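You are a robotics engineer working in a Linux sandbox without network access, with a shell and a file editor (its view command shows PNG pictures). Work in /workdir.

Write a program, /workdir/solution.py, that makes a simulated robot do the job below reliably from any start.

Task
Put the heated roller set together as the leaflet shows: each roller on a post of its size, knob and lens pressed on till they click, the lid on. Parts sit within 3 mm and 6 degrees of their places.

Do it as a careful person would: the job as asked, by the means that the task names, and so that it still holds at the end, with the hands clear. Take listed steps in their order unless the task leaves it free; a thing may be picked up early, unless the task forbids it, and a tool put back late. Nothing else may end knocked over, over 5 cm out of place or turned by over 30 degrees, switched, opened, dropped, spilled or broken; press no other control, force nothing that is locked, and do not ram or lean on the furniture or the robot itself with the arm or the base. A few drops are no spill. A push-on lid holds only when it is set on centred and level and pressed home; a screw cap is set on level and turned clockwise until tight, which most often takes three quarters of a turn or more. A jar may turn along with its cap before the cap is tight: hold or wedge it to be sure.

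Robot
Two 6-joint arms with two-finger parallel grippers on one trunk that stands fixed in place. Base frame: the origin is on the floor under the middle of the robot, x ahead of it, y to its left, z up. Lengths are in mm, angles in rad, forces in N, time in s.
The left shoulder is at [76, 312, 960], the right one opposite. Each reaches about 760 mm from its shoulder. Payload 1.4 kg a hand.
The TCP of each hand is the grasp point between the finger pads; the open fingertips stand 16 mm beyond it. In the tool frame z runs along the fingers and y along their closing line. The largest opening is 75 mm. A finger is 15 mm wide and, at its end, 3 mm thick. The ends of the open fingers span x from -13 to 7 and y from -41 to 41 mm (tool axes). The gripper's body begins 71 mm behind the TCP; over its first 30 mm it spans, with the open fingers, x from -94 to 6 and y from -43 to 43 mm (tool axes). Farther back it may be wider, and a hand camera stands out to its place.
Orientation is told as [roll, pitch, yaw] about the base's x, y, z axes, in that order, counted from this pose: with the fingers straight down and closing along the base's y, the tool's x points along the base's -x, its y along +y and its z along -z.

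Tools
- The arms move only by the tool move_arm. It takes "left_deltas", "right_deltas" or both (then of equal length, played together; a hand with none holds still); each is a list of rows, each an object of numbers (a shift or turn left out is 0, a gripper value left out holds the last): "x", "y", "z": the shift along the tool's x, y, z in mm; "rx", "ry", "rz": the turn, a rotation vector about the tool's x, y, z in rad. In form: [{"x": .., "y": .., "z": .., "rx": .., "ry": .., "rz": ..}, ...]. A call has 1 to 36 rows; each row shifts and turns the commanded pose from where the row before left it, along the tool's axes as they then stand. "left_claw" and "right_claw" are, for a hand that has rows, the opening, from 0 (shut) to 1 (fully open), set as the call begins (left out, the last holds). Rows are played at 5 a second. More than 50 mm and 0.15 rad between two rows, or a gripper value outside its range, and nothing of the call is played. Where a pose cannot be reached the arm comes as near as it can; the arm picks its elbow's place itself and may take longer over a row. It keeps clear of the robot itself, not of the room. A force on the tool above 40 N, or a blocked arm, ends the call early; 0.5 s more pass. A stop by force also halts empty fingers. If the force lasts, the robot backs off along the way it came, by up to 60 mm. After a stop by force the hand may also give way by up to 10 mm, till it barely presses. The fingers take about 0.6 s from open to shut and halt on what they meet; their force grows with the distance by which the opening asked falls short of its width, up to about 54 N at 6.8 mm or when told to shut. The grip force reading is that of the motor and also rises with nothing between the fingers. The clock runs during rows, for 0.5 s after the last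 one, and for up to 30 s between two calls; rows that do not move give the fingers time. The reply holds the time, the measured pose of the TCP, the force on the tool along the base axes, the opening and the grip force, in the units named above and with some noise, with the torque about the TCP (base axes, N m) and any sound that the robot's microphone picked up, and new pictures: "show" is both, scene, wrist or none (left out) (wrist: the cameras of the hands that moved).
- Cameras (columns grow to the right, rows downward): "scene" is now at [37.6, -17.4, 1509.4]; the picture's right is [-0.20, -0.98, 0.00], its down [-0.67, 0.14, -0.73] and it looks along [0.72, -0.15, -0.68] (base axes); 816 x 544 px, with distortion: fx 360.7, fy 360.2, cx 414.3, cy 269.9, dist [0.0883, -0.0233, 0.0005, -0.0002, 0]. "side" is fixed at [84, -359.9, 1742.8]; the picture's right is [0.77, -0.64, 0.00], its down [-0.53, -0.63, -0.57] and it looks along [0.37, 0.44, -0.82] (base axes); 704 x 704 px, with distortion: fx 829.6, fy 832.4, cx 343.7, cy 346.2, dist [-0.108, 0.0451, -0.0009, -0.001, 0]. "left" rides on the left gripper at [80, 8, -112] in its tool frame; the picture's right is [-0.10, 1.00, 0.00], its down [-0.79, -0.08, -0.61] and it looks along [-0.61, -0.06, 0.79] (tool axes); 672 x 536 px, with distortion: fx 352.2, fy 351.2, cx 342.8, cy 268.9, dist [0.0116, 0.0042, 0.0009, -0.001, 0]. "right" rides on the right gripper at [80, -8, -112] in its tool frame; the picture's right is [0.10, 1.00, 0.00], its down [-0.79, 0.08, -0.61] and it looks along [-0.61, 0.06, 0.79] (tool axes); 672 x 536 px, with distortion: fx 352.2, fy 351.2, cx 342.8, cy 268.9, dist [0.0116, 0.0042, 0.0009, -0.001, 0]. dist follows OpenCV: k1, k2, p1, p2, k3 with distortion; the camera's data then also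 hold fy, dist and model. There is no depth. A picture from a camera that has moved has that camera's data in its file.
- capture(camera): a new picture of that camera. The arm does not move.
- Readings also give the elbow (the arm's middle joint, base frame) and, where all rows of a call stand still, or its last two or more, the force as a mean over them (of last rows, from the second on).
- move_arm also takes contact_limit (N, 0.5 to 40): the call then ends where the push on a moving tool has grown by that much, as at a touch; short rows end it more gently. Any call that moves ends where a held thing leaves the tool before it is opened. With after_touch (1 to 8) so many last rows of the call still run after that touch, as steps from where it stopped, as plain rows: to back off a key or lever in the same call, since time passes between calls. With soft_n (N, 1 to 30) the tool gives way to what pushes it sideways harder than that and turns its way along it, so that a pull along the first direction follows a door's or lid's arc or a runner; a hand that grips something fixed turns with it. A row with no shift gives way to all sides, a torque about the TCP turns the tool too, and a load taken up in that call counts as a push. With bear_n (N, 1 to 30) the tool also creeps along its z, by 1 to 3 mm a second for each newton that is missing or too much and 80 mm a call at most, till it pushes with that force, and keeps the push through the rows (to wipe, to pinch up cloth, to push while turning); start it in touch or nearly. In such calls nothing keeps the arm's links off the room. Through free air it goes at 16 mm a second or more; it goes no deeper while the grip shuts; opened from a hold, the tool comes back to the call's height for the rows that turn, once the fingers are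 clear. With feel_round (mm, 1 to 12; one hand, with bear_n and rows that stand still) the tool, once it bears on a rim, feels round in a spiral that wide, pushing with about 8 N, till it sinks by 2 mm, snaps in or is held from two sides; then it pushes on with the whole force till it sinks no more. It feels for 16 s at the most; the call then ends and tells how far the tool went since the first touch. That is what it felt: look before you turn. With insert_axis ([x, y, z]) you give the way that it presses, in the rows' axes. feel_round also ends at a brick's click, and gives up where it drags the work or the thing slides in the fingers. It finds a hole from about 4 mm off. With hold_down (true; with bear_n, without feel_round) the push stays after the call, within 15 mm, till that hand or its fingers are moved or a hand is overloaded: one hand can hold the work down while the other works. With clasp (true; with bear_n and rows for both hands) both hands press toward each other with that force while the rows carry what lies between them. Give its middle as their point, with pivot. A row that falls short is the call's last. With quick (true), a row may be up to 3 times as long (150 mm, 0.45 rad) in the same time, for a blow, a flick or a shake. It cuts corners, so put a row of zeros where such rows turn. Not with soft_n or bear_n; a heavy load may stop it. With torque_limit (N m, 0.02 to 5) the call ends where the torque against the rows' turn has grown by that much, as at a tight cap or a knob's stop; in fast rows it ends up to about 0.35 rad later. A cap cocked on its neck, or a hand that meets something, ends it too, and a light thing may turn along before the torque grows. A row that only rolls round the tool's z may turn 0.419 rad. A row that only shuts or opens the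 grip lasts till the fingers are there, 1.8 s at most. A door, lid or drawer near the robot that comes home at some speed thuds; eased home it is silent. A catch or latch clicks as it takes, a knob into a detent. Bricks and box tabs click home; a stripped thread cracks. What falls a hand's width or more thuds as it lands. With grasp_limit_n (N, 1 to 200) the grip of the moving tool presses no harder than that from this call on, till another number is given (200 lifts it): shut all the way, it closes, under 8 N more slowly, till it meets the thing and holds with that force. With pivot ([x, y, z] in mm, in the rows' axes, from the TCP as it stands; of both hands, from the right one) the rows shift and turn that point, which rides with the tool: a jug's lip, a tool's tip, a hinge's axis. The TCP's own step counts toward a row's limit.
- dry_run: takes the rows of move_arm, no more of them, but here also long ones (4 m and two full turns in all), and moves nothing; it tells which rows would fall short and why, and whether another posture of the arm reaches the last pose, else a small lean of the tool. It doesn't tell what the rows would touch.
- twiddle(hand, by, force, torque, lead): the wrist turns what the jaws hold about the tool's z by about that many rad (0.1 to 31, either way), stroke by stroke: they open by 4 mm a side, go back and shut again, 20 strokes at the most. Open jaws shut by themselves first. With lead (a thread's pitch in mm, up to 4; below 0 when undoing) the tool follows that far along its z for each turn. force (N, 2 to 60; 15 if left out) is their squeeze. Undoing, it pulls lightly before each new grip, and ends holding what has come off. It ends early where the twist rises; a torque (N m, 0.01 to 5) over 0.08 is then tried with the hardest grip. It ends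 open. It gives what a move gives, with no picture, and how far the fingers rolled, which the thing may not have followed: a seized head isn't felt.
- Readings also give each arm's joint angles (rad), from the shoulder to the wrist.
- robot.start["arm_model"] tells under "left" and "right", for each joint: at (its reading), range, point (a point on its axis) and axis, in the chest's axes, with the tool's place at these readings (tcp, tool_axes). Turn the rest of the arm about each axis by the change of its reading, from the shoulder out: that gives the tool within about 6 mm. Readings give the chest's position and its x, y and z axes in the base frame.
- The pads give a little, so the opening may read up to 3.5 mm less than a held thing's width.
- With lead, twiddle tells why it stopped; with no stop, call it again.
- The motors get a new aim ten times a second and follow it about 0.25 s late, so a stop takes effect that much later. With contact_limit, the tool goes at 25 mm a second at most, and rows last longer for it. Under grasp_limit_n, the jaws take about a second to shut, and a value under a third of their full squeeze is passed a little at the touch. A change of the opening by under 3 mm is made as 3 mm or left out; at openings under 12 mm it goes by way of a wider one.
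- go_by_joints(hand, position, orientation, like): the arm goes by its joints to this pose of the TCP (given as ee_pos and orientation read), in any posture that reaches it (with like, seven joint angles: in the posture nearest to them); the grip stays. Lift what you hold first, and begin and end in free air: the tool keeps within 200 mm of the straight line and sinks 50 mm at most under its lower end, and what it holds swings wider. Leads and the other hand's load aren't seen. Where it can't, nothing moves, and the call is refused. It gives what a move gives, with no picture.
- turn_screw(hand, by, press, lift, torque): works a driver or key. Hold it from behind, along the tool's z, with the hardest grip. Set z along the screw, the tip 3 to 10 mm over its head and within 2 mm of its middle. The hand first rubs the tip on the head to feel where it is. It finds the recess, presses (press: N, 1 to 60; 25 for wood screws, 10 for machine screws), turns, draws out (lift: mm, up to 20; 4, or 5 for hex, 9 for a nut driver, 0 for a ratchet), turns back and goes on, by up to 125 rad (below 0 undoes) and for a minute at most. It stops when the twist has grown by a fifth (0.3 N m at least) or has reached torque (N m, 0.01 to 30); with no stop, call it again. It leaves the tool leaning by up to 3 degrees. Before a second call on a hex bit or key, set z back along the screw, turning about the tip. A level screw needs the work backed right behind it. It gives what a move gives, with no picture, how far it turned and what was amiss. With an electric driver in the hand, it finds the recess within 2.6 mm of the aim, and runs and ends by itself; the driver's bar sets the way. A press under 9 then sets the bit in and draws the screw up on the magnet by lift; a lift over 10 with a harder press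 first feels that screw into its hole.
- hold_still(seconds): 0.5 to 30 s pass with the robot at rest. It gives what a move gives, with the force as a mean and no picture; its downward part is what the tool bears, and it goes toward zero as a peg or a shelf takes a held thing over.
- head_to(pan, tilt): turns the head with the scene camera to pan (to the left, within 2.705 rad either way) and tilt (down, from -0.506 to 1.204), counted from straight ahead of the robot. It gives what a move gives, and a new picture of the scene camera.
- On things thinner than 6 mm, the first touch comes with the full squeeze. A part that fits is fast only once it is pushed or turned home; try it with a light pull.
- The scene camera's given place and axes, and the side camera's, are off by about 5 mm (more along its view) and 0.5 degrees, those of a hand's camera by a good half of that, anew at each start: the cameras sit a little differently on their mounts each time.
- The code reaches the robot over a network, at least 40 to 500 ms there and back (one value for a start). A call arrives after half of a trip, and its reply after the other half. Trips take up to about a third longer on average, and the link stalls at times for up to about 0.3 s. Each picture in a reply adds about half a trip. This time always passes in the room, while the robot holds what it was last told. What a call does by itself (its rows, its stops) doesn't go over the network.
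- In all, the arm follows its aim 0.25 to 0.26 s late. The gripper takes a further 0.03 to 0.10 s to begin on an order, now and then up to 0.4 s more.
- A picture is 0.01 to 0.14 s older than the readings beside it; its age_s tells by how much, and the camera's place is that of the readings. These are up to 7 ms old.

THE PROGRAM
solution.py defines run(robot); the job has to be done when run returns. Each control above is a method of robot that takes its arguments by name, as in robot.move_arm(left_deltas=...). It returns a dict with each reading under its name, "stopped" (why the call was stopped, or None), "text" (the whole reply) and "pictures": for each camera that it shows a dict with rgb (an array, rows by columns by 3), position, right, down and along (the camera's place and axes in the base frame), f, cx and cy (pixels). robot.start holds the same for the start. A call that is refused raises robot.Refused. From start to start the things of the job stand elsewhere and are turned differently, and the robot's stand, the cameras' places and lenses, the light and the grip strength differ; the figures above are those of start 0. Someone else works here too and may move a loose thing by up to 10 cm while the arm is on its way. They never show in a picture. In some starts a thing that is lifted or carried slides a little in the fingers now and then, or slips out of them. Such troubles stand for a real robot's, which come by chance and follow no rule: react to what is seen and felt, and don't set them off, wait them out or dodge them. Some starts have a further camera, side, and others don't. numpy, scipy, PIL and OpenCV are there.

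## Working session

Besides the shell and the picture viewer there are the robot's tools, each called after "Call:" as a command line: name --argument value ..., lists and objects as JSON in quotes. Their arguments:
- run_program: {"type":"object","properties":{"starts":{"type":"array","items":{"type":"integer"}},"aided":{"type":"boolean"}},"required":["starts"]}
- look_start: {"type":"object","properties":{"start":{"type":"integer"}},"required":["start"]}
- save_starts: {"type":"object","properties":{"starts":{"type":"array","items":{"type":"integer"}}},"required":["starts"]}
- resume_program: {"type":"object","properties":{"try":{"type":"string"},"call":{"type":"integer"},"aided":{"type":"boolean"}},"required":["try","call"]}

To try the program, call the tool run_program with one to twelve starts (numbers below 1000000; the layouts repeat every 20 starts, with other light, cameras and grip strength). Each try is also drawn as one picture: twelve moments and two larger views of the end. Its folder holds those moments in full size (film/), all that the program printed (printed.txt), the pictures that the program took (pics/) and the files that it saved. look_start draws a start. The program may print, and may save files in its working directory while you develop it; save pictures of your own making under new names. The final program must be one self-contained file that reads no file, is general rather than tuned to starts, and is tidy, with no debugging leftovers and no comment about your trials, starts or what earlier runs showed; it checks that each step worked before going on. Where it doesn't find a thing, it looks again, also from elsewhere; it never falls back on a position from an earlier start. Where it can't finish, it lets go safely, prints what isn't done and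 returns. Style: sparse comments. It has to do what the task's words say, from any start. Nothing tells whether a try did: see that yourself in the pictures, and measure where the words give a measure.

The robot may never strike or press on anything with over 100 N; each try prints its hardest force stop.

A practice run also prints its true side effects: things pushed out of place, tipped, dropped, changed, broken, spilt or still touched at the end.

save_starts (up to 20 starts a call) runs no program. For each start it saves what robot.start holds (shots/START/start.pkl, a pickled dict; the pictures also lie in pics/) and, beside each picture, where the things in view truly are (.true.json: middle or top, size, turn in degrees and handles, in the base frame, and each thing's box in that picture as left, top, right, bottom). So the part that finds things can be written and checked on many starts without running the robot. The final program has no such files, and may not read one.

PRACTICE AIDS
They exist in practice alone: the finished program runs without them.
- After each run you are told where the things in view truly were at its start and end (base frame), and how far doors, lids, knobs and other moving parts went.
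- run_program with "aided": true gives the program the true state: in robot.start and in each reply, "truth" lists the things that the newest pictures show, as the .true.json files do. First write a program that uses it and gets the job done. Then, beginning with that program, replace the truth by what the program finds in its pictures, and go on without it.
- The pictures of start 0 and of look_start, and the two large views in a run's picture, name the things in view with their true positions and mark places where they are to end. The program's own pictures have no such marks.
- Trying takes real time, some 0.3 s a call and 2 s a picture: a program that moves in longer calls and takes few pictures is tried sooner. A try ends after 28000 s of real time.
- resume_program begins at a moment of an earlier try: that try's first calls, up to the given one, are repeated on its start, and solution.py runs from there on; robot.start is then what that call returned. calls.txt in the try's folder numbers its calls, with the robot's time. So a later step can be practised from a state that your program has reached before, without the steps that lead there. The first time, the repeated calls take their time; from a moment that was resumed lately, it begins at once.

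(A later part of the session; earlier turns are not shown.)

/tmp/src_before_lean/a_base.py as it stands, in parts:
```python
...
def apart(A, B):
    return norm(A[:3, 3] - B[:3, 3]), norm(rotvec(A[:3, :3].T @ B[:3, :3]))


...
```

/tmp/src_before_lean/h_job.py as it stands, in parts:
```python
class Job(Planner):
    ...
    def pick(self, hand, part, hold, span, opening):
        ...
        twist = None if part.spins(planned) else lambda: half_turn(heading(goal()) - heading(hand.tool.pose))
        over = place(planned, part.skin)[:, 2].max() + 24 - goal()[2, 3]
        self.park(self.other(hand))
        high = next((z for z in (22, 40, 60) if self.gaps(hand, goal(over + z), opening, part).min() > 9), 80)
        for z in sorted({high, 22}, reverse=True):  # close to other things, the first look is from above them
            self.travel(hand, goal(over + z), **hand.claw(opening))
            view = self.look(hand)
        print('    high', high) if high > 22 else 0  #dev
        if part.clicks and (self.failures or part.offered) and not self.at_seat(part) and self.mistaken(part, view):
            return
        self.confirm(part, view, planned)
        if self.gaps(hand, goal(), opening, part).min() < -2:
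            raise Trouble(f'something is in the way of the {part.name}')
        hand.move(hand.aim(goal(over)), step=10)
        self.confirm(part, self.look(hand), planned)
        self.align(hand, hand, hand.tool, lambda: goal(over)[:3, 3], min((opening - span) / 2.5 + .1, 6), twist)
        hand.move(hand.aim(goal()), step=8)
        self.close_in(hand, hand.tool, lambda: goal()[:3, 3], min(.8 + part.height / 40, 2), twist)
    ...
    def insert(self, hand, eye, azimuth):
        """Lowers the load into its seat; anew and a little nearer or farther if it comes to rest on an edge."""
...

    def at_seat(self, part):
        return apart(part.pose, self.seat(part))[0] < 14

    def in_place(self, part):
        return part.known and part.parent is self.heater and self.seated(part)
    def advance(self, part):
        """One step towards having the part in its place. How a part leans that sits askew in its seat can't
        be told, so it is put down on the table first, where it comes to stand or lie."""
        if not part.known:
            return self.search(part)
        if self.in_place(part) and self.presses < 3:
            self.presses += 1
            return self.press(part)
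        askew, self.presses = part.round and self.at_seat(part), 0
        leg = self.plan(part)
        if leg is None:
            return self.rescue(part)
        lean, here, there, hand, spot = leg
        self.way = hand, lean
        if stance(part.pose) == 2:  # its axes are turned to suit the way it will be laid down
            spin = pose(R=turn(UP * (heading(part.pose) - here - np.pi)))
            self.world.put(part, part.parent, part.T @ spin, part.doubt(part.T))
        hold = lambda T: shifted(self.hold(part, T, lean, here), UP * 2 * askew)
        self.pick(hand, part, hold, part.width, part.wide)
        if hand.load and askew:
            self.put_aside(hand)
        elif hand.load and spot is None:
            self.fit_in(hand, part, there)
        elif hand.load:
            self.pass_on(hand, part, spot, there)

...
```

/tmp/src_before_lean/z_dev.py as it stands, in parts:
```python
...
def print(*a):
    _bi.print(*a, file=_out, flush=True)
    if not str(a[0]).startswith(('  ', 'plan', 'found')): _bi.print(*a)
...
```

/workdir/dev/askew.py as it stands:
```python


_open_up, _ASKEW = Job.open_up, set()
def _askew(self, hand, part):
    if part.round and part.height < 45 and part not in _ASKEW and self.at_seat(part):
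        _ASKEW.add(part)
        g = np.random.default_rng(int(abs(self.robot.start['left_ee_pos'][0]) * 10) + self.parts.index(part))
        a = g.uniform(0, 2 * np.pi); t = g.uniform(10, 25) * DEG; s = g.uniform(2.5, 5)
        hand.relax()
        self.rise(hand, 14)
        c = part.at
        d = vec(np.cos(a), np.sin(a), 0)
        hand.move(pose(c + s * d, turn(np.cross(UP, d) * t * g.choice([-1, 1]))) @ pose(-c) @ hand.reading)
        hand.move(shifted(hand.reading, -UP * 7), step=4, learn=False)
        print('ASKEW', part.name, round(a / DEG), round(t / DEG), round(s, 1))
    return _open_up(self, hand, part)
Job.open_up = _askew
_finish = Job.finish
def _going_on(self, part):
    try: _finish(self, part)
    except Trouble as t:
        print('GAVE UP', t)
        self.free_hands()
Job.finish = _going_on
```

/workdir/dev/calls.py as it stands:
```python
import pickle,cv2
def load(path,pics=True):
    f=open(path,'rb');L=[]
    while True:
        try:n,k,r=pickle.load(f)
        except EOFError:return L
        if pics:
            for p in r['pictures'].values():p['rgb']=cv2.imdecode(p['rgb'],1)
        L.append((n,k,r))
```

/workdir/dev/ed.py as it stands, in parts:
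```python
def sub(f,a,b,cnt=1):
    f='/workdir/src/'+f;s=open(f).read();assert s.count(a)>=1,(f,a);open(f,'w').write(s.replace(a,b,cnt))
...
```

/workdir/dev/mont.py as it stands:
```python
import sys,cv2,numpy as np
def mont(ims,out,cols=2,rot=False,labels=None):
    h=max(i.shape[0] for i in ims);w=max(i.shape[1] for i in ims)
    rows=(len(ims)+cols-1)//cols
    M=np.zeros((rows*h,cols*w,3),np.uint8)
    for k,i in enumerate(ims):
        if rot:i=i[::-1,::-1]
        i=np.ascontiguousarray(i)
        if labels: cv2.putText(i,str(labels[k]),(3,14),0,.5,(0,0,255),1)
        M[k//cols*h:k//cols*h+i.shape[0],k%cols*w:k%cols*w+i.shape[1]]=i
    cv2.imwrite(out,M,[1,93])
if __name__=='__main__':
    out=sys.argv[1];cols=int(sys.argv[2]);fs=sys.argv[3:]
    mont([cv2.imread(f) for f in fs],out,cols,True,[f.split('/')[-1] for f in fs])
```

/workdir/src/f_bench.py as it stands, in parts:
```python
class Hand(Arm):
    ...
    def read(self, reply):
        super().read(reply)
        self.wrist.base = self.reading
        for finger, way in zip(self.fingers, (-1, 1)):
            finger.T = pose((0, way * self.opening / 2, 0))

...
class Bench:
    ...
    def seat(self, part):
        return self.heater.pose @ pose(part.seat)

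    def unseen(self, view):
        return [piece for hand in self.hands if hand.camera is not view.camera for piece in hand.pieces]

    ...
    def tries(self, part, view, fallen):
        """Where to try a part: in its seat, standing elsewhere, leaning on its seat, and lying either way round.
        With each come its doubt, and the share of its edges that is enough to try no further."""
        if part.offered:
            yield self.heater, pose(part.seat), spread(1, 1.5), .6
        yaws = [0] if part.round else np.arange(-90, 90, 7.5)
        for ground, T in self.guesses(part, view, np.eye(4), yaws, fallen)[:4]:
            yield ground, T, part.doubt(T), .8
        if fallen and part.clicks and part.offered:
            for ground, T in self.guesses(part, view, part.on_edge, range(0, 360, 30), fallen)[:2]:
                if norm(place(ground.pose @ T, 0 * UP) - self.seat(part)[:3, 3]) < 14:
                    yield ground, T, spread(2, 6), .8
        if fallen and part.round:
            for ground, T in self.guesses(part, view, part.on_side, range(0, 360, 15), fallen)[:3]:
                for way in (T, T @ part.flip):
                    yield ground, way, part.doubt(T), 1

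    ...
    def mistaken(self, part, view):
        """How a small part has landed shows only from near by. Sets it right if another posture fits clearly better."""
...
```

Call:
run_program --starts '[101,103,88,5,6,7,9,10]'

```text
start 101: the program ran to its end; ended at 1161 s after 320 calls; force stops 0; side effects: none; picture: runs/038_start101/film.png
truly, at the start (base frame, mm): large roller middle [503.0, 257.0, 779.0], turned 180.0 degrees; large roller middle [503.0, 187.0, 779.0], turned 180.0 degrees; medium roller middle [503.0, 119.0, 779.0], turned 180.0 degrees; medium roller middle [503.0, 55.0, 779.0], turned 180.0 degrees; small roller middle [503.0, -45.0, 779.0], turned 180.0 degrees; small roller middle [503.0, -103.0, 779.0], turned 180.0 degrees; pin cup middle [503.0, -197.0, 774.0], turned 180.0 degrees; roller lid middle [661.0, -110.0, 793.0], turned -90.0 degrees; heat knob middle [553.0, -140.0, 757.0], turned 180.0 degrees; lamp lens middle [563.0, -200.0, 758.0], turned 180.0 degrees; hair towel middle [576.0, 576.0, 763.0], its own corners [[556.0, 567.0, 745.0], [682.0, 479.0, 748.0], [667.0, 660.0, 745.0], [465.0, 712.0, 745.0]], 33% lying open
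truly, at the end (base frame, mm): large roller middle [503.0, 257.0, 779.0], turned -180.0 degrees; large roller middle [503.0, 187.0, 779.0], turned -180.0 degrees; medium roller middle [503.0, 119.0, 779.0], turned -180.0 degrees; medium roller middle [503.0, 55.0, 779.0], turned -180.0 degrees; small roller middle [503.0, -45.0, 779.0], turned -180.0 degrees; small roller middle [503.0, -103.0, 779.0], turned -180.0 degrees; pin cup middle [503.0, -271.0, 759.0], turned -118.0 degrees; roller lid middle [671.0, -105.0, 793.0], turned -95.0 degrees; heat knob middle [573.0, 100.0, 793.0], turned -105.0 degrees; lamp lens middle [540.0, 259.0, 755.0], turned -65.0 degrees
ASKEW lens 39 20 5.3
Trying again: the lens was not found.
Trying again: the lens was not found.
Trying again: no hand can take the lens to its place.
Trying again: no hand can take the lens to its place.
Trying again: no hand can take the lens to its place.
Trying again: no hand can take the lens to its place.
Trying again: no hand can take the lens to its place.
Trying again: no hand can take the lens to its place.
Trying again: no hand can take the lens to its place.
GAVE UP no hand can take the lens to its place
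Trying again: the right arm was held up.
ASKEW knob 113 14 4.7
Not done: large roller, large roller, medium roller, medium roller, small roller, small roller, pin cup, lens, lid.
calls 320 clock 1161.2 real 2215 cpu 588

start 103: the program ran to its end; ended at 1316 s after 307 calls; force stops 0; side effects: none; picture: runs/038_start103/film.png
truly, at the start (base frame, mm): large roller middle [503.0, 257.0, 779.0], turned 180.0 degrees; large roller middle [503.0, 187.0, 779.0], turned 180.0 degrees; medium roller middle [503.0, 119.0, 779.0], turned 180.0 degrees; medium roller middle [503.0, 55.0, 779.0], turned 180.0 degrees; small roller middle [503.0, -45.0, 779.0], turned 180.0 degrees; small roller middle [503.0, -103.0, 779.0], turned 180.0 degrees; pin cup middle [503.0, -197.0, 774.0], turned 180.0 degrees; roller lid middle [661.0, -110.0, 793.0], turned -90.0 degrees; heat knob middle [553.0, -140.0, 757.0], turned 180.0 degrees; lamp lens middle [563.0, -200.0, 758.0], turned 180.0 degrees; roller heater middle [638.0, 160.0, 791.0], turned -90.0 degrees; green work board middle [575.0, 25.0, 744.0], turned -90.0 degrees
truly, at the end (base frame, mm): large roller middle [503.0, 257.0, 779.0], turned 180.0 degrees; large roller middle [503.0, 187.0, 779.0], turned 180.0 degrees; medium roller middle [503.0, 119.0, 779.0], turned 180.0 degrees; medium roller middle [503.0, 55.0, 779.0], turned -180.0 degrees; small roller middle [503.0, -45.0, 779.0], turned 180.0 degrees; small roller middle [503.0, -103.0, 779.0], turned 180.0 degrees; pin cup middle [503.0, -197.0, 774.0], turned 180.0 degrees; roller lid middle [661.0, -110.0, 793.0], turned -90.0 degrees; heat knob middle [573.0, 100.0, 793.0], turned -167.0 degrees; lamp lens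 middle [544.0, 20.0, 755.0], turned -119.0 degrees; hair towel middle [576.0, 576.0, 763.0], its own corners [[556.0, 567.0, 745.0], [682.0, 479.0, 748.0], [667.0, 660.0, 745.0], [465.0, 712.0, 745.0]], 33% lying open
ASKEW lens 240 15 5.1
Trying again: the lens is not where it was.
Trying again: no hand can take the lens to its place.
Trying again: no hand can take the lens to its place.
Trying again: no hand can take the lens to its place.
Trying again: no hand can take the lens to its place.
Trying again: no hand can take the lens to its place.
Trying again: no hand can take the lens to its place.
Trying again: no hand can take the lens to its place.
Trying again: no hand can take the lens to its place.
GAVE UP no hand can take the lens to its place
ASKEW knob 354 13 4.0
Trying again: no hand can take the knob to its place.
Trying again: no hand can take the knob to its place.
Trying again: no hand can take the knob to its place.
Trying again: no hand can take the knob to its place.
Trying again: the knob is not where it was.
Not done: large roller, large roller, medium roller, medium roller, small roller, small roller, pin cup, lens, lid.
calls 307 clock 1315.5 real 2656 cpu 857

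start 88: the program ran to its end; ended at 1026 s after 191 calls; force stops 0; side effects: none; picture: runs/038_start88/film.png
truly, at the start (base frame, mm): large roller middle [503.0, 257.0, 779.0], turned 180.0 degrees; large roller middle [503.0, 187.0, 779.0], turned 180.0 degrees; medium roller middle [503.0, 119.0, 779.0], turned 180.0 degrees; medium roller middle [503.0, 55.0, 779.0], turned 180.0 degrees; small roller middle [503.0, -45.0, 779.0], turned 180.0 degrees; small roller middle [503.0, -103.0, 779.0], turned 180.0 degrees; pin cup middle [503.0, -197.0, 774.0], turned 180.0 degrees; roller lid middle [661.0, -110.0, 793.0], turned -90.0 degrees; heat knob middle [553.0, -140.0, 757.0], turned 180.0 degrees; lamp lens middle [563.0, -200.0, 758.0], turned 180.0 degrees; roller heater middle [638.0, 160.0, 791.0], turned -90.0 degrees; green work board middle [575.0, 25.0, 744.0], turned -90.0 degrees
truly, at the end (base frame, mm): large roller middle [503.0, 257.0, 779.0], turned 180.0 degrees; large roller middle [503.0, 187.0, 779.0], turned 180.0 degrees; medium roller middle [503.0, 119.0, 779.0], turned 180.0 degrees; medium roller middle [503.0, 55.0, 779.0], turned 180.0 degrees; small roller middle [503.0, -45.0, 779.0], turned 180.0 degrees; small roller middle [503.0, -103.0, 779.0], turned 180.0 degrees; pin cup middle [503.0, -197.0, 774.0], turned 180.0 degrees; roller lid middle [661.0, -110.0, 793.0], turned -90.0 degrees; heat knob middle [507.0, 82.0, 761.0], turned -89.0 degrees; lamp lens middle [540.0, -7.0, 755.0], turned -104.0 degrees; hair towel middle [576.0, 576.0, 763.0], its own corners [[556.0, 567.0, 745.0], [682.0, 479.0, 748.0], [667.0, 660.0, 745.0], [465.0, 712.0, 745.0]], 33% lying open
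ASKEW lens 105 10 5.7
Trying again: no hand can take the lens to its place.
Trying again: no hand can take the lens to its place.
Trying again: no hand can take the lens to its place.
Trying again: no hand can take the lens to its place.
Trying again: no hand can take the lens to its place.
Trying again: no hand can take the lens to its place.
Trying again: no hand can take the lens to its place.
Trying again: no hand can take the lens to its place.
Trying again: no hand can take the lens to its place.
GAVE UP no hand can take the lens to its place
ASKEW knob 181 18 3.9
Trying again: no hand can take the knob to its place.
Trying again: no hand can take the knob to its place.
Trying again: no hand can take the knob to its place.
Trying again: no hand can take the knob to its place.
Trying again: no hand can take the knob to its place.
Trying again: no hand can take the knob to its place.
Trying again: the knob is not where it was.
Trying again: the knob is not where it was.
Trying again: no hand can take the knob to its place.
GAVE UP no hand can take the knob to its place
Not done: large roller, large roller, medium roller, medium roller, small roller, small roller, pin cup, lens, knob, lid.
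calls 191 clock 1025.5 real 2458 cpu 867

start 5: the program ran to its end; ended at 707 s after 200 calls; force stops 0; side effects: none; picture: runs/038_start5/film.png
truly, at the start (base frame, mm): large roller middle [503.0, 257.0, 779.0], turned 180.0 degrees; large roller middle [503.0, 187.0, 779.0], turned 180.0 degrees; medium roller middle [503.0, 119.0, 779.0], turned 180.0 degrees; medium roller middle [503.0, 55.0, 779.0], turned 180.0 degrees; small roller middle [503.0, -45.0, 779.0], turned 180.0 degrees; small roller middle [503.0, -103.0, 779.0], turned 180.0 degrees; pin cup middle [503.0, -197.0, 774.0], turned 180.0 degrees; roller lid middle [661.0, -110.0, 793.0], turned -90.0 degrees; heat knob middle [553.0, -140.0, 757.0], turned 180.0 degrees; lamp lens middle [563.0, -200.0, 758.0], turned 180.0 degrees; roller heater middle [638.0, 160.0, 791.0], turned -90.0 degrees; green work board middle [575.0, 25.0, 744.0], turned -90.0 degrees
truly, at the end (base frame, mm): large roller middle [503.0, 257.0, 779.0], turned 180.0 degrees; large roller middle [503.0, 187.0, 779.0], turned 180.0 degrees; medium roller middle [503.0, 119.0, 779.0], turned 180.0 degrees; medium roller middle [503.0, 55.0, 779.0], turned 180.0 degrees; small roller middle [503.0, -45.0, 779.0], turned 180.0 degrees; small roller middle [503.0, -103.0, 779.0], turned 180.0 degrees; pin cup middle [503.0, -197.0, 774.0], turned 180.0 degrees; roller lid middle [661.0, -110.0, 793.0], turned -90.0 degrees; heat knob middle [573.0, 100.0, 793.0], turned 157.0 degrees; lamp lens middle [574.0, 235.0, 794.0], turned 21.0 degrees; hair towel middle [576.0, 576.0, 763.0], its own corners [[556.0, 567.0, 745.0], [682.0, 479.0, 748.0], [667.0, 660.0, 745.0], [465.0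, 712.0, 745.0]], 33% lying open
ASKEW lens 299 12 4.4
Trying again: no hand can take the lens to its place.
Trying again: no hand can take the lens to its place.
ASKEW knob 267 13 4.9
Not done: large roller, large roller, medium roller, medium roller, small roller, small roller, pin cup, lid.
calls 200 clock 706.5 real 1678 cpu 400

start 6: the program ran to its end; ended at 577 s after 209 calls; force stops 0; side effects: none; picture: runs/038_start6/film.png
truly, at the start (base frame, mm): large roller middle [503.0, 257.0, 779.0], turned 180.0 degrees; large roller middle [503.0, 187.0, 779.0], turned 180.0 degrees; medium roller middle [503.0, 119.0, 779.0], turned 180.0 degrees; medium roller middle [503.0, 55.0, 779.0], turned 180.0 degrees; small roller middle [503.0, -45.0, 779.0], turned 180.0 degrees; small roller middle [503.0, -103.0, 779.0], turned 180.0 degrees; pin cup middle [503.0, -197.0, 774.0], turned 180.0 degrees; roller lid middle [661.0, -110.0, 793.0], turned -90.0 degrees; heat knob middle [553.0, -140.0, 757.0], turned 180.0 degrees; lamp lens middle [563.0, -200.0, 758.0], turned 180.0 degrees; hair towel middle [576.0, 576.0, 763.0], its own corners [[556.0, 567.0, 745.0], [682.0, 479.0, 748.0], [667.0, 660.0, 745.0], [465.0, 712.0, 745.0]], 33% lying open
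truly, at the end (base frame, mm): large roller middle [457.0, 236.0, 779.0], turned -178.0 degrees; large roller middle [503.0, 187.0, 779.0], turned 180.0 degrees; medium roller middle [503.0, 119.0, 779.0], turned 180.0 degrees; medium roller middle [503.0, 55.0, 779.0], turned 180.0 degrees; small roller middle [503.0, -45.0, 779.0], turned 180.0 degrees; small roller middle [503.0, -103.0, 779.0], turned 180.0 degrees; pin cup middle [503.0, -197.0, 774.0], turned 180.0 degrees; roller lid middle [661.0, -110.0, 793.0], turned -90.0 degrees; heat knob middle [573.0, 100.0, 793.0], turned 155.0 degrees; lamp lens middle [573.0, 235.0, 794.0], turned 169.0 degrees; hair towel middle [576.0, 576.0, 763.0], its own corners [[556.0, 567.0, 745.0], [682.0, 479.0, 748.0], [667.0, 660.0, 745.0], [465.0, 712.0, 745.0]], 33% lying open
ASKEW lens 332 24 3.9
Trying again: the lens is not in the grip.
Trying again: the lens has not clicked.
ASKEW knob 290 14 3.5
Not done: large roller, large roller, medium roller, medium roller, small roller, small roller, pin cup, lid.
calls 209 clock 576.9 real 1135 cpu 213

start 7: the program ran to its end; ended at 543 s after 207 calls; force stops 0; side effects: none; picture: runs/038_start7/film.png
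truly, at the start (base frame, mm): large roller middle [503.0, 257.0, 779.0], turned 180.0 degrees; large roller middle [503.0, 187.0, 779.0], turned 180.0 degrees; medium roller middle [503.0, 119.0, 779.0], turned 180.0 degrees; medium roller middle [503.0, 55.0, 779.0], turned 180.0 degrees; small roller middle [503.0, -45.0, 779.0], turned 180.0 degrees; small roller middle [503.0, -103.0, 779.0], turned 180.0 degrees; pin cup middle [503.0, -197.0, 774.0], turned 180.0 degrees; roller lid middle [661.0, -110.0, 793.0], turned -90.0 degrees; heat knob middle [553.0, -140.0, 757.0], turned 180.0 degrees; lamp lens middle [563.0, -200.0, 758.0], turned 180.0 degrees; hair towel middle [576.0, 576.0, 763.0], its own corners [[556.0, 567.0, 745.0], [682.0, 479.0, 748.0], [667.0, 660.0, 745.0], [465.0, 712.0, 745.0]], 33% lying open
truly, at the end (base frame, mm): large roller middle [503.0, 257.0, 779.0], turned 180.0 degrees; large roller middle [503.0, 187.0, 779.0], turned 180.0 degrees; medium roller middle [503.0, 119.0, 779.0], turned 180.0 degrees; medium roller middle [503.0, 55.0, 779.0], turned 180.0 degrees; small roller middle [503.0, -45.0, 779.0], turned 180.0 degrees; small roller middle [503.0, -103.0, 779.0], turned 180.0 degrees; pin cup middle [503.0, -197.0, 774.0], turned 180.0 degrees; roller lid middle [661.0, -110.0, 793.0], turned -90.0 degrees; heat knob middle [573.0, 100.0, 793.0], turned 156.0 degrees; lamp lens middle [573.0, 235.0, 794.0], turned -170.0 degrees; hair towel middle [576.0, 576.0, 763.0], its own corners [[556.0, 567.0, 745.0], [682.0, 479.0, 748.0], [667.0, 660.0, 745.0], [465.0, 712.0, 745.0]], 33% lying open
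ASKEW lens 6 22 4.5
Trying again: the lens is not in the grip.
ASKEW knob 302 21 5.0
Not done: large roller, large roller, medium roller, medium roller, small roller, small roller, pin cup, lid.
calls 207 clock 543.0 real 1056 cpu 186

start 9: the program ran to its end; ended at 1127 s after 319 calls; force stops 0; side effects: none; picture: runs/038_start9/film.png
truly, at the start (base frame, mm): large roller middle [503.0, 257.0, 779.0], turned 180.0 degrees; large roller middle [503.0, 187.0, 779.0], turned 180.0 degrees; medium roller middle [503.0, 119.0, 779.0], turned 180.0 degrees; medium roller middle [503.0, 55.0, 779.0], turned 180.0 degrees; small roller middle [503.0, -45.0, 779.0], turned 180.0 degrees; small roller middle [503.0, -103.0, 779.0], turned 180.0 degrees; pin cup middle [503.0, -197.0, 774.0], turned 180.0 degrees; roller lid middle [661.0, -110.0, 793.0], turned -90.0 degrees; heat knob middle [553.0, -140.0, 757.0], turned 180.0 degrees; lamp lens middle [563.0, -200.0, 758.0], turned 180.0 degrees; green work board middle [575.0, 25.0, 744.0], turned -90.0 degrees; roller heater middle [638.0, 160.0, 791.0], turned -90.0 degrees
truly, at the end (base frame, mm): large roller middle [504.0, 258.0, 779.0], turned 179.0 degrees; large roller middle [503.0, 187.0, 779.0], turned 180.0 degrees; medium roller middle [503.0, 119.0, 779.0], turned 180.0 degrees; medium roller middle [504.0, 55.0, 779.0], turned 179.0 degrees; small roller middle [503.0, -45.0, 779.0], turned 180.0 degrees; small roller middle [503.0, -103.0, 779.0], turned 180.0 degrees; pin cup middle [503.0, -197.0, 774.0], turned 180.0 degrees; roller lid middle [670.0, -82.0, 793.0], turned -90.0 degrees; heat knob middle [573.0, 100.0, 793.0], turned 169.0 degrees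; lamp lens middle [573.0, 235.0, 794.0], turned 153.0 degrees; hair towel middle [576.0, 576.0, 763.0], its own corners [[556.0, 567.0, 745.0], [682.0, 479.0, 748.0], [667.0, 660.0, 745.0], [465.0, 712.0, 745.0]], 33% lying open
ASKEW lens 192 24 5.2
Trying again: the left arm was held up.
Trying again: the left arm was held up.
ASKEW knob 170 17 5.4
Trying again: no hand can take the knob to its place.
Trying again: no hand can take the knob to its place.
Not done: large roller, large roller, medium roller, medium roller, small roller, small roller, pin cup, lid.
calls 319 clock 1126.8 real 2428 cpu 675

start 10: the program ran to its end; ended at 781 s after 152 calls; force stops 0; side effects: none; picture: runs/038_start10/film.png
truly, at the start (base frame, mm): large roller middle [503.0, 257.0, 779.0], turned 180.0 degrees; large roller middle [503.0, 187.0, 779.0], turned 180.0 degrees; medium roller middle [503.0, 119.0, 779.0], turned 180.0 degrees; medium roller middle [503.0, 55.0, 779.0], turned 180.0 degrees; small roller middle [503.0, -45.0, 779.0], turned 180.0 degrees; small roller middle [503.0, -103.0, 779.0], turned 180.0 degrees; pin cup middle [503.0, -197.0, 774.0], turned 180.0 degrees; roller lid middle [661.0, -110.0, 793.0], turned -90.0 degrees; heat knob middle [553.0, -140.0, 757.0], turned 180.0 degrees; lamp lens middle [563.0, -200.0, 758.0], turned 180.0 degrees; green work board middle [575.0, 25.0, 744.0], turned -90.0 degrees; roller heater middle [638.0, 160.0, 791.0], turned -90.0 degrees
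truly, at the end (base frame, mm): large roller middle [503.0, 257.0, 779.0], turned 180.0 degrees; large roller middle [503.0, 187.0, 779.0], turned 180.0 degrees; medium roller middle [503.0, 119.0, 779.0], turned 180.0 degrees; medium roller middle [503.0, 55.0, 779.0], turned 180.0 degrees; small roller middle [503.0, -45.0, 779.0], turned 180.0 degrees; small roller middle [503.0, -103.0, 779.0], turned 180.0 degrees; pin cup middle [454.0, -127.0, 774.0], turned -156.0 degrees; roller lid middle [661.0, -110.0, 793.0], turned -90.0 degrees; heat knob middle [601.0, 21.0, 757.0], turned 153.0 degrees; lamp lens middle [573.0, 235.0, 794.0], turned -134.0 degrees
ASKEW lens 71 15 3.5
ASKEW knob 149 14 4.9
Trying again: no hand can take the knob to its place.
Trying again: no hand can take the knob to its place.
Trying again: no hand can take the knob to its place.
Trying again: no hand can take the knob to its place.
Trying again: no hand can take the knob to its place.
Trying again: no hand can take the knob to its place.
Trying again: no hand can take the knob to its place.
Trying again: no hand can take the knob to its place.
Trying again: no hand can take the knob to its place.
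GAVE UP no hand can take the knob to its place
Not done: large roller, large roller, medium roller, medium roller, small roller, small roller, pin cup, knob, lid.
calls 152 clock 780.3 real 1892 cpu 506
```

```bash
cd /workdir; grep -B7 -A1 "held up" runs/038_start9/log.txt runs/038_start101/log.txt -h | grep -v "^      try" | cut -c1-150; for s in 5 6 7; do echo == $s; awk '/ASKEW lens/{f=1} f' runs/038_start$s/log.txt | grep "^plan\|seated\|Trying\|opening\|ASKEW\|down" | uniq | cut -c1-110 | head -24; done
```

```text
    postures 29 8 17 29
    look #68 l [ 4.  -1.2 -3.2  1.4  2.6  0.5] [-1.5  1.6 -2.6] hea:49/1.0 lar:94/0.8 lar:120/0.8 med:47/0.9 med:8/1.0 len:36/0.9
    align [ 0.9 -0.3  2. ] 0.2
    grasp miss [ 0.5 -1.1  2.4]
    opening 12.3
     notice lens [-6.9 -6.3 -6.6] False
    look #73 l [ 5.4 -1.6 -2.1  1.6  2.4  0.4] [-0.2  1.1 -1.6] hea:26/1.0 lar:146/0.9 lar:148/0.9 med:49/0.9 len:20/0.7
Trying again: the left arm was held up.
    look #79 l [-4.5  6.3  4.3 -1.9 -2.9  0.4] [ 0.2 -0.1 -0.7] hea:8/0.9 lar:112/0.7 lar:102/0.8 len:19/0.6
--
plan lens left 24.2 [ -75.  -124.9   38.7] (array([474.8,  12.1, 752.3]), -141)
    look #115 l [ 9.3 -5.3 -1.3  1.4  3.3 -0.8] [ 2.1  0.1 -1.8] med:112/0.8 sma:90/0.9 sma:47/1.0 pin:24/1.0 len:36/0.7 kno:37/1.0
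    postures 28 15 25 28
    look #117 l [ 7.1 -6.2  1.1  1.7  3.4 -0.6] [-0.1 -0.6  0.2] med:178/0.9 sma:65/0.8 sma:29/0.9 pin:26/1.0 len:15/0.5 kno:38/1.0
    align [ 7.  11.7  0.5] 1.5
    look #119 l [10.3 -5.9  0.5  1.4  3.4 -0.7] [ 2.9 -0.6 -0.2] med:141/0.9 sma:83/0.8 sma:28/0.9 pin:26/1.0 len:27/0.6 kno:36/1.0
    align [ 1.   2.7 -0.8] -0.3
Trying again: the left arm was held up.
    look #125 l [ 4.7  6.2 -0.2 -3.2  0.6 -0.6] [-0.5 -0.8 -2.1] hea:102/0.9 lar:77/0.9 lar:78/0.8 med:64/0.9 med:47/0.9 lid:84/0.9
--
    look #235 r [-12.   27.4  -7.1  -4.8  -6.   -1.8] [ 3.1 -1.7 -9.2] sma:100/0.9 sma:124/0.9 pin:86/0.8 kno:54/1.0 lid:159/0.7
    look #237 r [-12.4  28.9  -9.3  -4.9  -6.1  -1.3] [  3.9   0.7 -10.2] sma:47/0.8 sma:154/1.0 pin:118/0.7 kno:63/1.0 lid:93/0.8
    align [1.3 0.5 4.5] None
    grasp miss [-0.3 -0.9 -1.4]
    opening 24.9
    look #240 r [-12.6  28.9  -9.4  -4.8  -6.1  -1.4] [  4.    0.6 -10.5] sma:26/0.9 sma:132/1.0 pin:123/0.8 kno:38/0.8 lid:91/0.7
   #241 STOPPED stopped in row 13 (right hand): the arm was blocked; the commanded pose is now the measured one
Trying again: the right arm was held up.
     notice pin cup [0. 0. 0.] True
== 5
ASKEW lens 299 12 4.4
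    seated? [ 3.1 -0.3  4. ] [-35.   20.2] -29.5 (np.int64(16), np.float64(0.875))
plan lens left 5.0 [ 20.  -26.8  -6.9] False
    opening 12.2
    down [-1.3 -1.5  2.4] [-34.1  21.8] [-0.9 -0.   0.8]
Trying again: no hand can take the lens to its place.
    seated? [-5.2  2.3 -0. ] [0. 0.] -0.1 (np.int64(18), np.float64(0.6111111111111112))
plan lens left 4.8 [28.  -6.6 -6.8] False
    opening 12.5
    down [ 0.1 -0.5 -0.8] [-0.5  0.3] [ 1.7 -0.9  4.3]
plan lens left 5.1 [ 32.  -20.7  -6.8] False
plan lens left 22.9 [-60.  -28.7  38.7] (array([476.9,  13.7, 751.6]), -141)
    opening 12.5
    down [ 1.5  0.6 -0.2] [-44.3 -35.8] [-1.6  1.5  4. ]
plan lens left 12.9 [  48.  -141.8    3.2] False
    opening 12.5
    down [-0.6 -0.1  1.7] [-0.   0.1] [-1.3  0.1  5.7]
    seated? [0.2 0.5 1.4] [-0.4 -0.9] 2.3 (np.int64(23), np.float64(1.0))
plan press left 28.0 -6.701174549636479
    seated? [0.1 0.8 1.2] [-1.9 -3.1] 2.2 (np.int64(23), np.float64(0.9565217391304348))
plan knob right 7.1 [44.  64.7 39.5] False
    opening 24.8
    down [-0.6 -0.4 -1.2] [ 0.2 -0.2] [1.  1.3 5.9]
ASKEW knob 267 13 4.9
== 6
ASKEW lens 332 24 3.9
    seated? [ 3.3  4.3 -0.1] [0. 0.] 1.2 (np.int64(25), np.float64(0.64))
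plan lens left 5.5 [20.   1.  -9.5] False
    opening 17.7
Trying again: the lens is not in the grip.
    seated? [ 3.5  4.4 -0.1] [0. 0.] 1.2 (np.int64(15), np.float64(0.8))
plan lens left 5.7 [28.  10.9 -9.6] False
    opening 12.4
    down [-0.4 -1.  -0.3] [-0.3 -0.1] [-3.4  1.7  2.9]
plan lens left 4.9 [ 28.  -23.7  -9.7] False
    opening 12.4
    down [-0.6 -1.9  0.7] [-0.1  0.2] [-0.9  0.2  5.2]
    seated? [ 0.8 -0.5  1.7] [-0.2  1.5] 14.9 (np.int64(23), np.float64(1.0))
plan press left 28.0 -9.785237706152355
    seated? [ 0.6 -0.3  1.5] [-0.7  1.3] 14.6 (np.int64(22), np.float64(0.9545454545454546))
Trying again: the lens has not clicked.
    seated? [0.3 0.3 1. ] [ 0.2 -0.1] -0.0 (np.int64(13), np.float64(1.0))
plan press left 20.0 -9.74690320513683
    seated? [-0.5  0.7  1.6] [-0.6 -2.4] 0.2 (np.int64(22), np.float64(0.8636363636363636))
plan knob right 6.4 [44.  63.9 38.9] False
    opening 24.7
    down [-1.5  1.6 -3.1] [ 0.3 -0.2] [0.7 0.9 4.8]
ASKEW knob 290 14 3.5
    seated? [-0.3 -0.1  1.4] [-1.  -1.1] -0.1 (np.int64(57), np.float64(0.9473684210526315))
== 7
ASKEW lens 6 22 4.5
    seated? [ 0.1 -2.5  3.6] [ 1.7 35.9] 88.3 (np.int64(19), np.float64(0.9473684210526315))
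plan lens left 5.4 [20.  -9.6 -9.4] False
    opening 18.7
Trying again: the lens is not in the grip.
    seated? [3.6 3.1 0.1] [0. 0.] 0.1 (np.int64(13), np.float64(1.0))
plan lens left 5.3 [28.  -8.9 -9.3] False
    opening 12.6
    down [ 1.9  0.8 -1.8] [-0. -0.] [ 0.7 -0.6  4.2]
plan lens left 4.9 [ 28.  -23.4  -9.2] False
    opening 12.6
    down [ 0.6 -0.9  0.7] [-0. -0.] [ 1.6 -0.2  5.6]
    seated? [1.  0.  1.3] [-0.8 -0.7] -10.2 (np.int64(23), np.float64(1.0))
plan press left 28.0 -9.088585981982916
    seated? [-0.4  0.9  1.7] [-2.6 -3. ] -10.6 (np.int64(24), np.float64(0.9583333333333334))
plan knob right 6.7 [44.  64.6 39.7] False
    opening 24.8
    down [-0.4 -1.5  0.1] [0.1 0. ] [-2.7 -1.7  5.8]
ASKEW knob 302 21 5.0
    seated? [-0.2 -0.6  1.5] [-0.4 -0.9] -0.1 (np.int64(58), np.float64(0.896551724137931))
plan press left 24.0 -23.067163538023294
    seated? [-0.5  0.2  1.3] [-1.6  0.6] 0.1 (np.int64(45), np.float64(1.0))
```

```bash
cd /workdir; grep -B12 -A4 "#241 STOP" runs/038_start101/log.txt | cut -c1-170 | grep -v "try "; python3 - <<'E'
import sys;sys.path.insert(0,'dev')
from calls import load
L=load('runs/038_start101/calls.pkl',False)
for n in (240,241,242):
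    r=L[n][2];print(n,len(L[n][1].get('right_deltas',[])),r['right_ee_pos'],r['right_orientation'],r['right_force'],r['right_joint angles'],r['right_elbow'],r['left_ee_pos'],r['left_elbow'])
print(L[241][2]['text'][:500])
E
python3 dev/mont.py v/a.jpg 3 runs/038_start101/o235.jpg runs/038_start101/o240.jpg $(ls runs/038_start101/o24[2-9].jpg | head -1)
```

```text
    look #230 l [ 7.1 11.3 -7.7 -1.9 -0.7 -0.5] [-1.9 -0.3 -2.4] hea:93/0.9 lar:24/1.0 lar:73/0.9 len:17/0.8 lid:5/1.0
Trying again: no hand can take the lens to its place.
    look #232 l [-4.2 19.1 -3.8 -1.6 -1.8 -0.8] [-1.   0.3 -2.5] hea:111/0.9 lar:76/0.9 lar:79/0.9 med:57/0.9 med:63/1.0 lid:121/0.9
GAVE UP no hand can take the lens to its place
plan knob right 9.8 [28.  -9.  18.9] (array([583.2, -30.9, 750.2]), -13)
    look #235 r [-12.   27.4  -7.1  -4.8  -6.   -1.8] [ 3.1 -1.7 -9.2] sma:100/0.9 sma:124/0.9 pin:86/0.8 kno:54/1.0 lid:159/0.7
    look #237 r [-12.4  28.9  -9.3  -4.9  -6.1  -1.3] [  3.9   0.7 -10.2] sma:47/0.8 sma:154/1.0 pin:118/0.7 kno:63/1.0 lid:93/0.8
    align [1.3 0.5 4.5] None
    grasp miss [-0.3 -0.9 -1.4]
    opening 24.9
    look #240 r [-12.6  28.9  -9.4  -4.8  -6.1  -1.4] [  4.    0.6 -10.5] sma:26/0.9 sma:132/1.0 pin:123/0.8 kno:38/0.8 lid:91/0.7
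   #241 STOPPED stopped in row 13 (right hand): the arm was blocked; the commanded pose is now the measured one
Trying again: the right arm was held up.
     notice pin cup [0. 0. 0.] True
     notice lid [0. 0. 0.] True
    look #245 r [-26.   17.7  -3.9  -1.6  -7.3  -2.6] [ 3.3  1.2 -8.6] pin:148/0.0 kno:39/0.9 lid:100/0.1
240 1 [553.5, -148.2, 757.6] [-0.072, -0.382, -0.189] [1.3, -0.5, 0.9] [0.339, 1.042, 0.0, 1.152, 0.648, 1.824, 0.504] [294.1, -217.0, 1093.0] [281.8, 343.0, 1008.0] [44.0, 297.0, 1222.1]
241 13 [571.1, -67.8, 758.9] [-0.082, -0.316, 0.304] [2.6, 1.8, 1.5] [0.454, 1.395, 0.0, 0.44, 1.009, 1.698, 0.143] [312.1, -177.1, 1007.1] [281.5, 343.0, 1007.8] [44.0, 297.0, 1222.1]
242 12 [581.7, -217.0, 801.0] [-0.079, -0.422, 0.229] [-10.1, -2.5, 12.5] [0.18, 0.923, 0.0, 1.216, 0.574, 1.63, -0.044] [287.0, -258.9, 1119.2] [281.6, 343.0, 1007.8] [44.0, 297.0, 1222.1]
clock: 925.6
left_ee_pos: [281.5, 343.0, 1007.8]
left_orientation: [-0.024, -0.15, -0.015]
left_force: [-0.3, -0.1, -0.5]
left_mean force: [1.17, 0.08, 0.88]
left_ft_torque: [0.03, 0.01, -0.03]
left_opening: 75.0
left_grasp_force: 0.1
left_joint angles: [-0.192, -0.136, 0.0, 1.826, 1.311, 1.517, -0.206]
left_elbow: [44.0, 297.0, 1222.1]
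right_ee_pos: [571.1, -67.8, 758.9]
right_orientation: [-0.082, -0.316, 0.304]
right_force: [2.6, 1.8, 1.5]
right_mean force: [1.26, 0.95, 5.29]
right_ft_torque:
```

View /workdir/v/a.jpg

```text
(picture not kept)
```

```bash
cd /workdir; sed -i 's/if norm(place(ground.pose @ T, 0 \* UP) - self.seat(part)\[:3, 3\]) < 14:/if apart(ground.pose @ T, self.seat(part))[0] < NEAR_SEAT:/' src/f_bench.py; python3 - <<'E'
exec(open('dev/ed.py').read())
sub('h_job.py','''    def at_seat(self, part):
        return apart(part.pose, self.seat(part))[0] < 14

''','')
sub('f_bench.py','''    def unseen(self, view):''','''    def at_seat(self, part, T):
        return apart(T, self.seat(part))[0] < 14

    def unseen(self, view):''')
sub('f_bench.py','if apart(ground.pose @ T, self.seat(part))[0] < NEAR_SEAT:','if self.at_seat(part, ground.pose @ T):')
sub('h_job.py','''        if part.clicks and (self.failures or part.offered) and not self.at_seat(part) and self.mistaken(part, view):
''','''        fallen = (self.failures or part.offered) and not self.at_seat(part, part.pose)
        if part.clicks and fallen and self.mistaken(part, view):
''')
sub('h_job.py','part.round and self.at_seat(part), 0','part.round and self.at_seat(part, part.pose), 0')
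E
sed -i 's/self.at_seat(part)/self.at_seat(part, part.pose)/' dev/askew.py; grep -n at_seat src/*.py; dev/final.sh; dev/mk.sh
```

```text
src/f_bench.py:116:    def at_seat(self, part, T):
src/f_bench.py:264:                if self.at_seat(part, ground.pose @ T):
src/h_job.py:50:        fallen = (self.failures or part.offered) and not self.at_seat(part, part.pose)
src/h_job.py:294:        askew, self.presses = part.round and self.at_seat(part, part.pose), 0
 1703 10539 84734 solution.py
ba907a0b72c6d5cf25ecccc9c99fe7e8  solution.py
```

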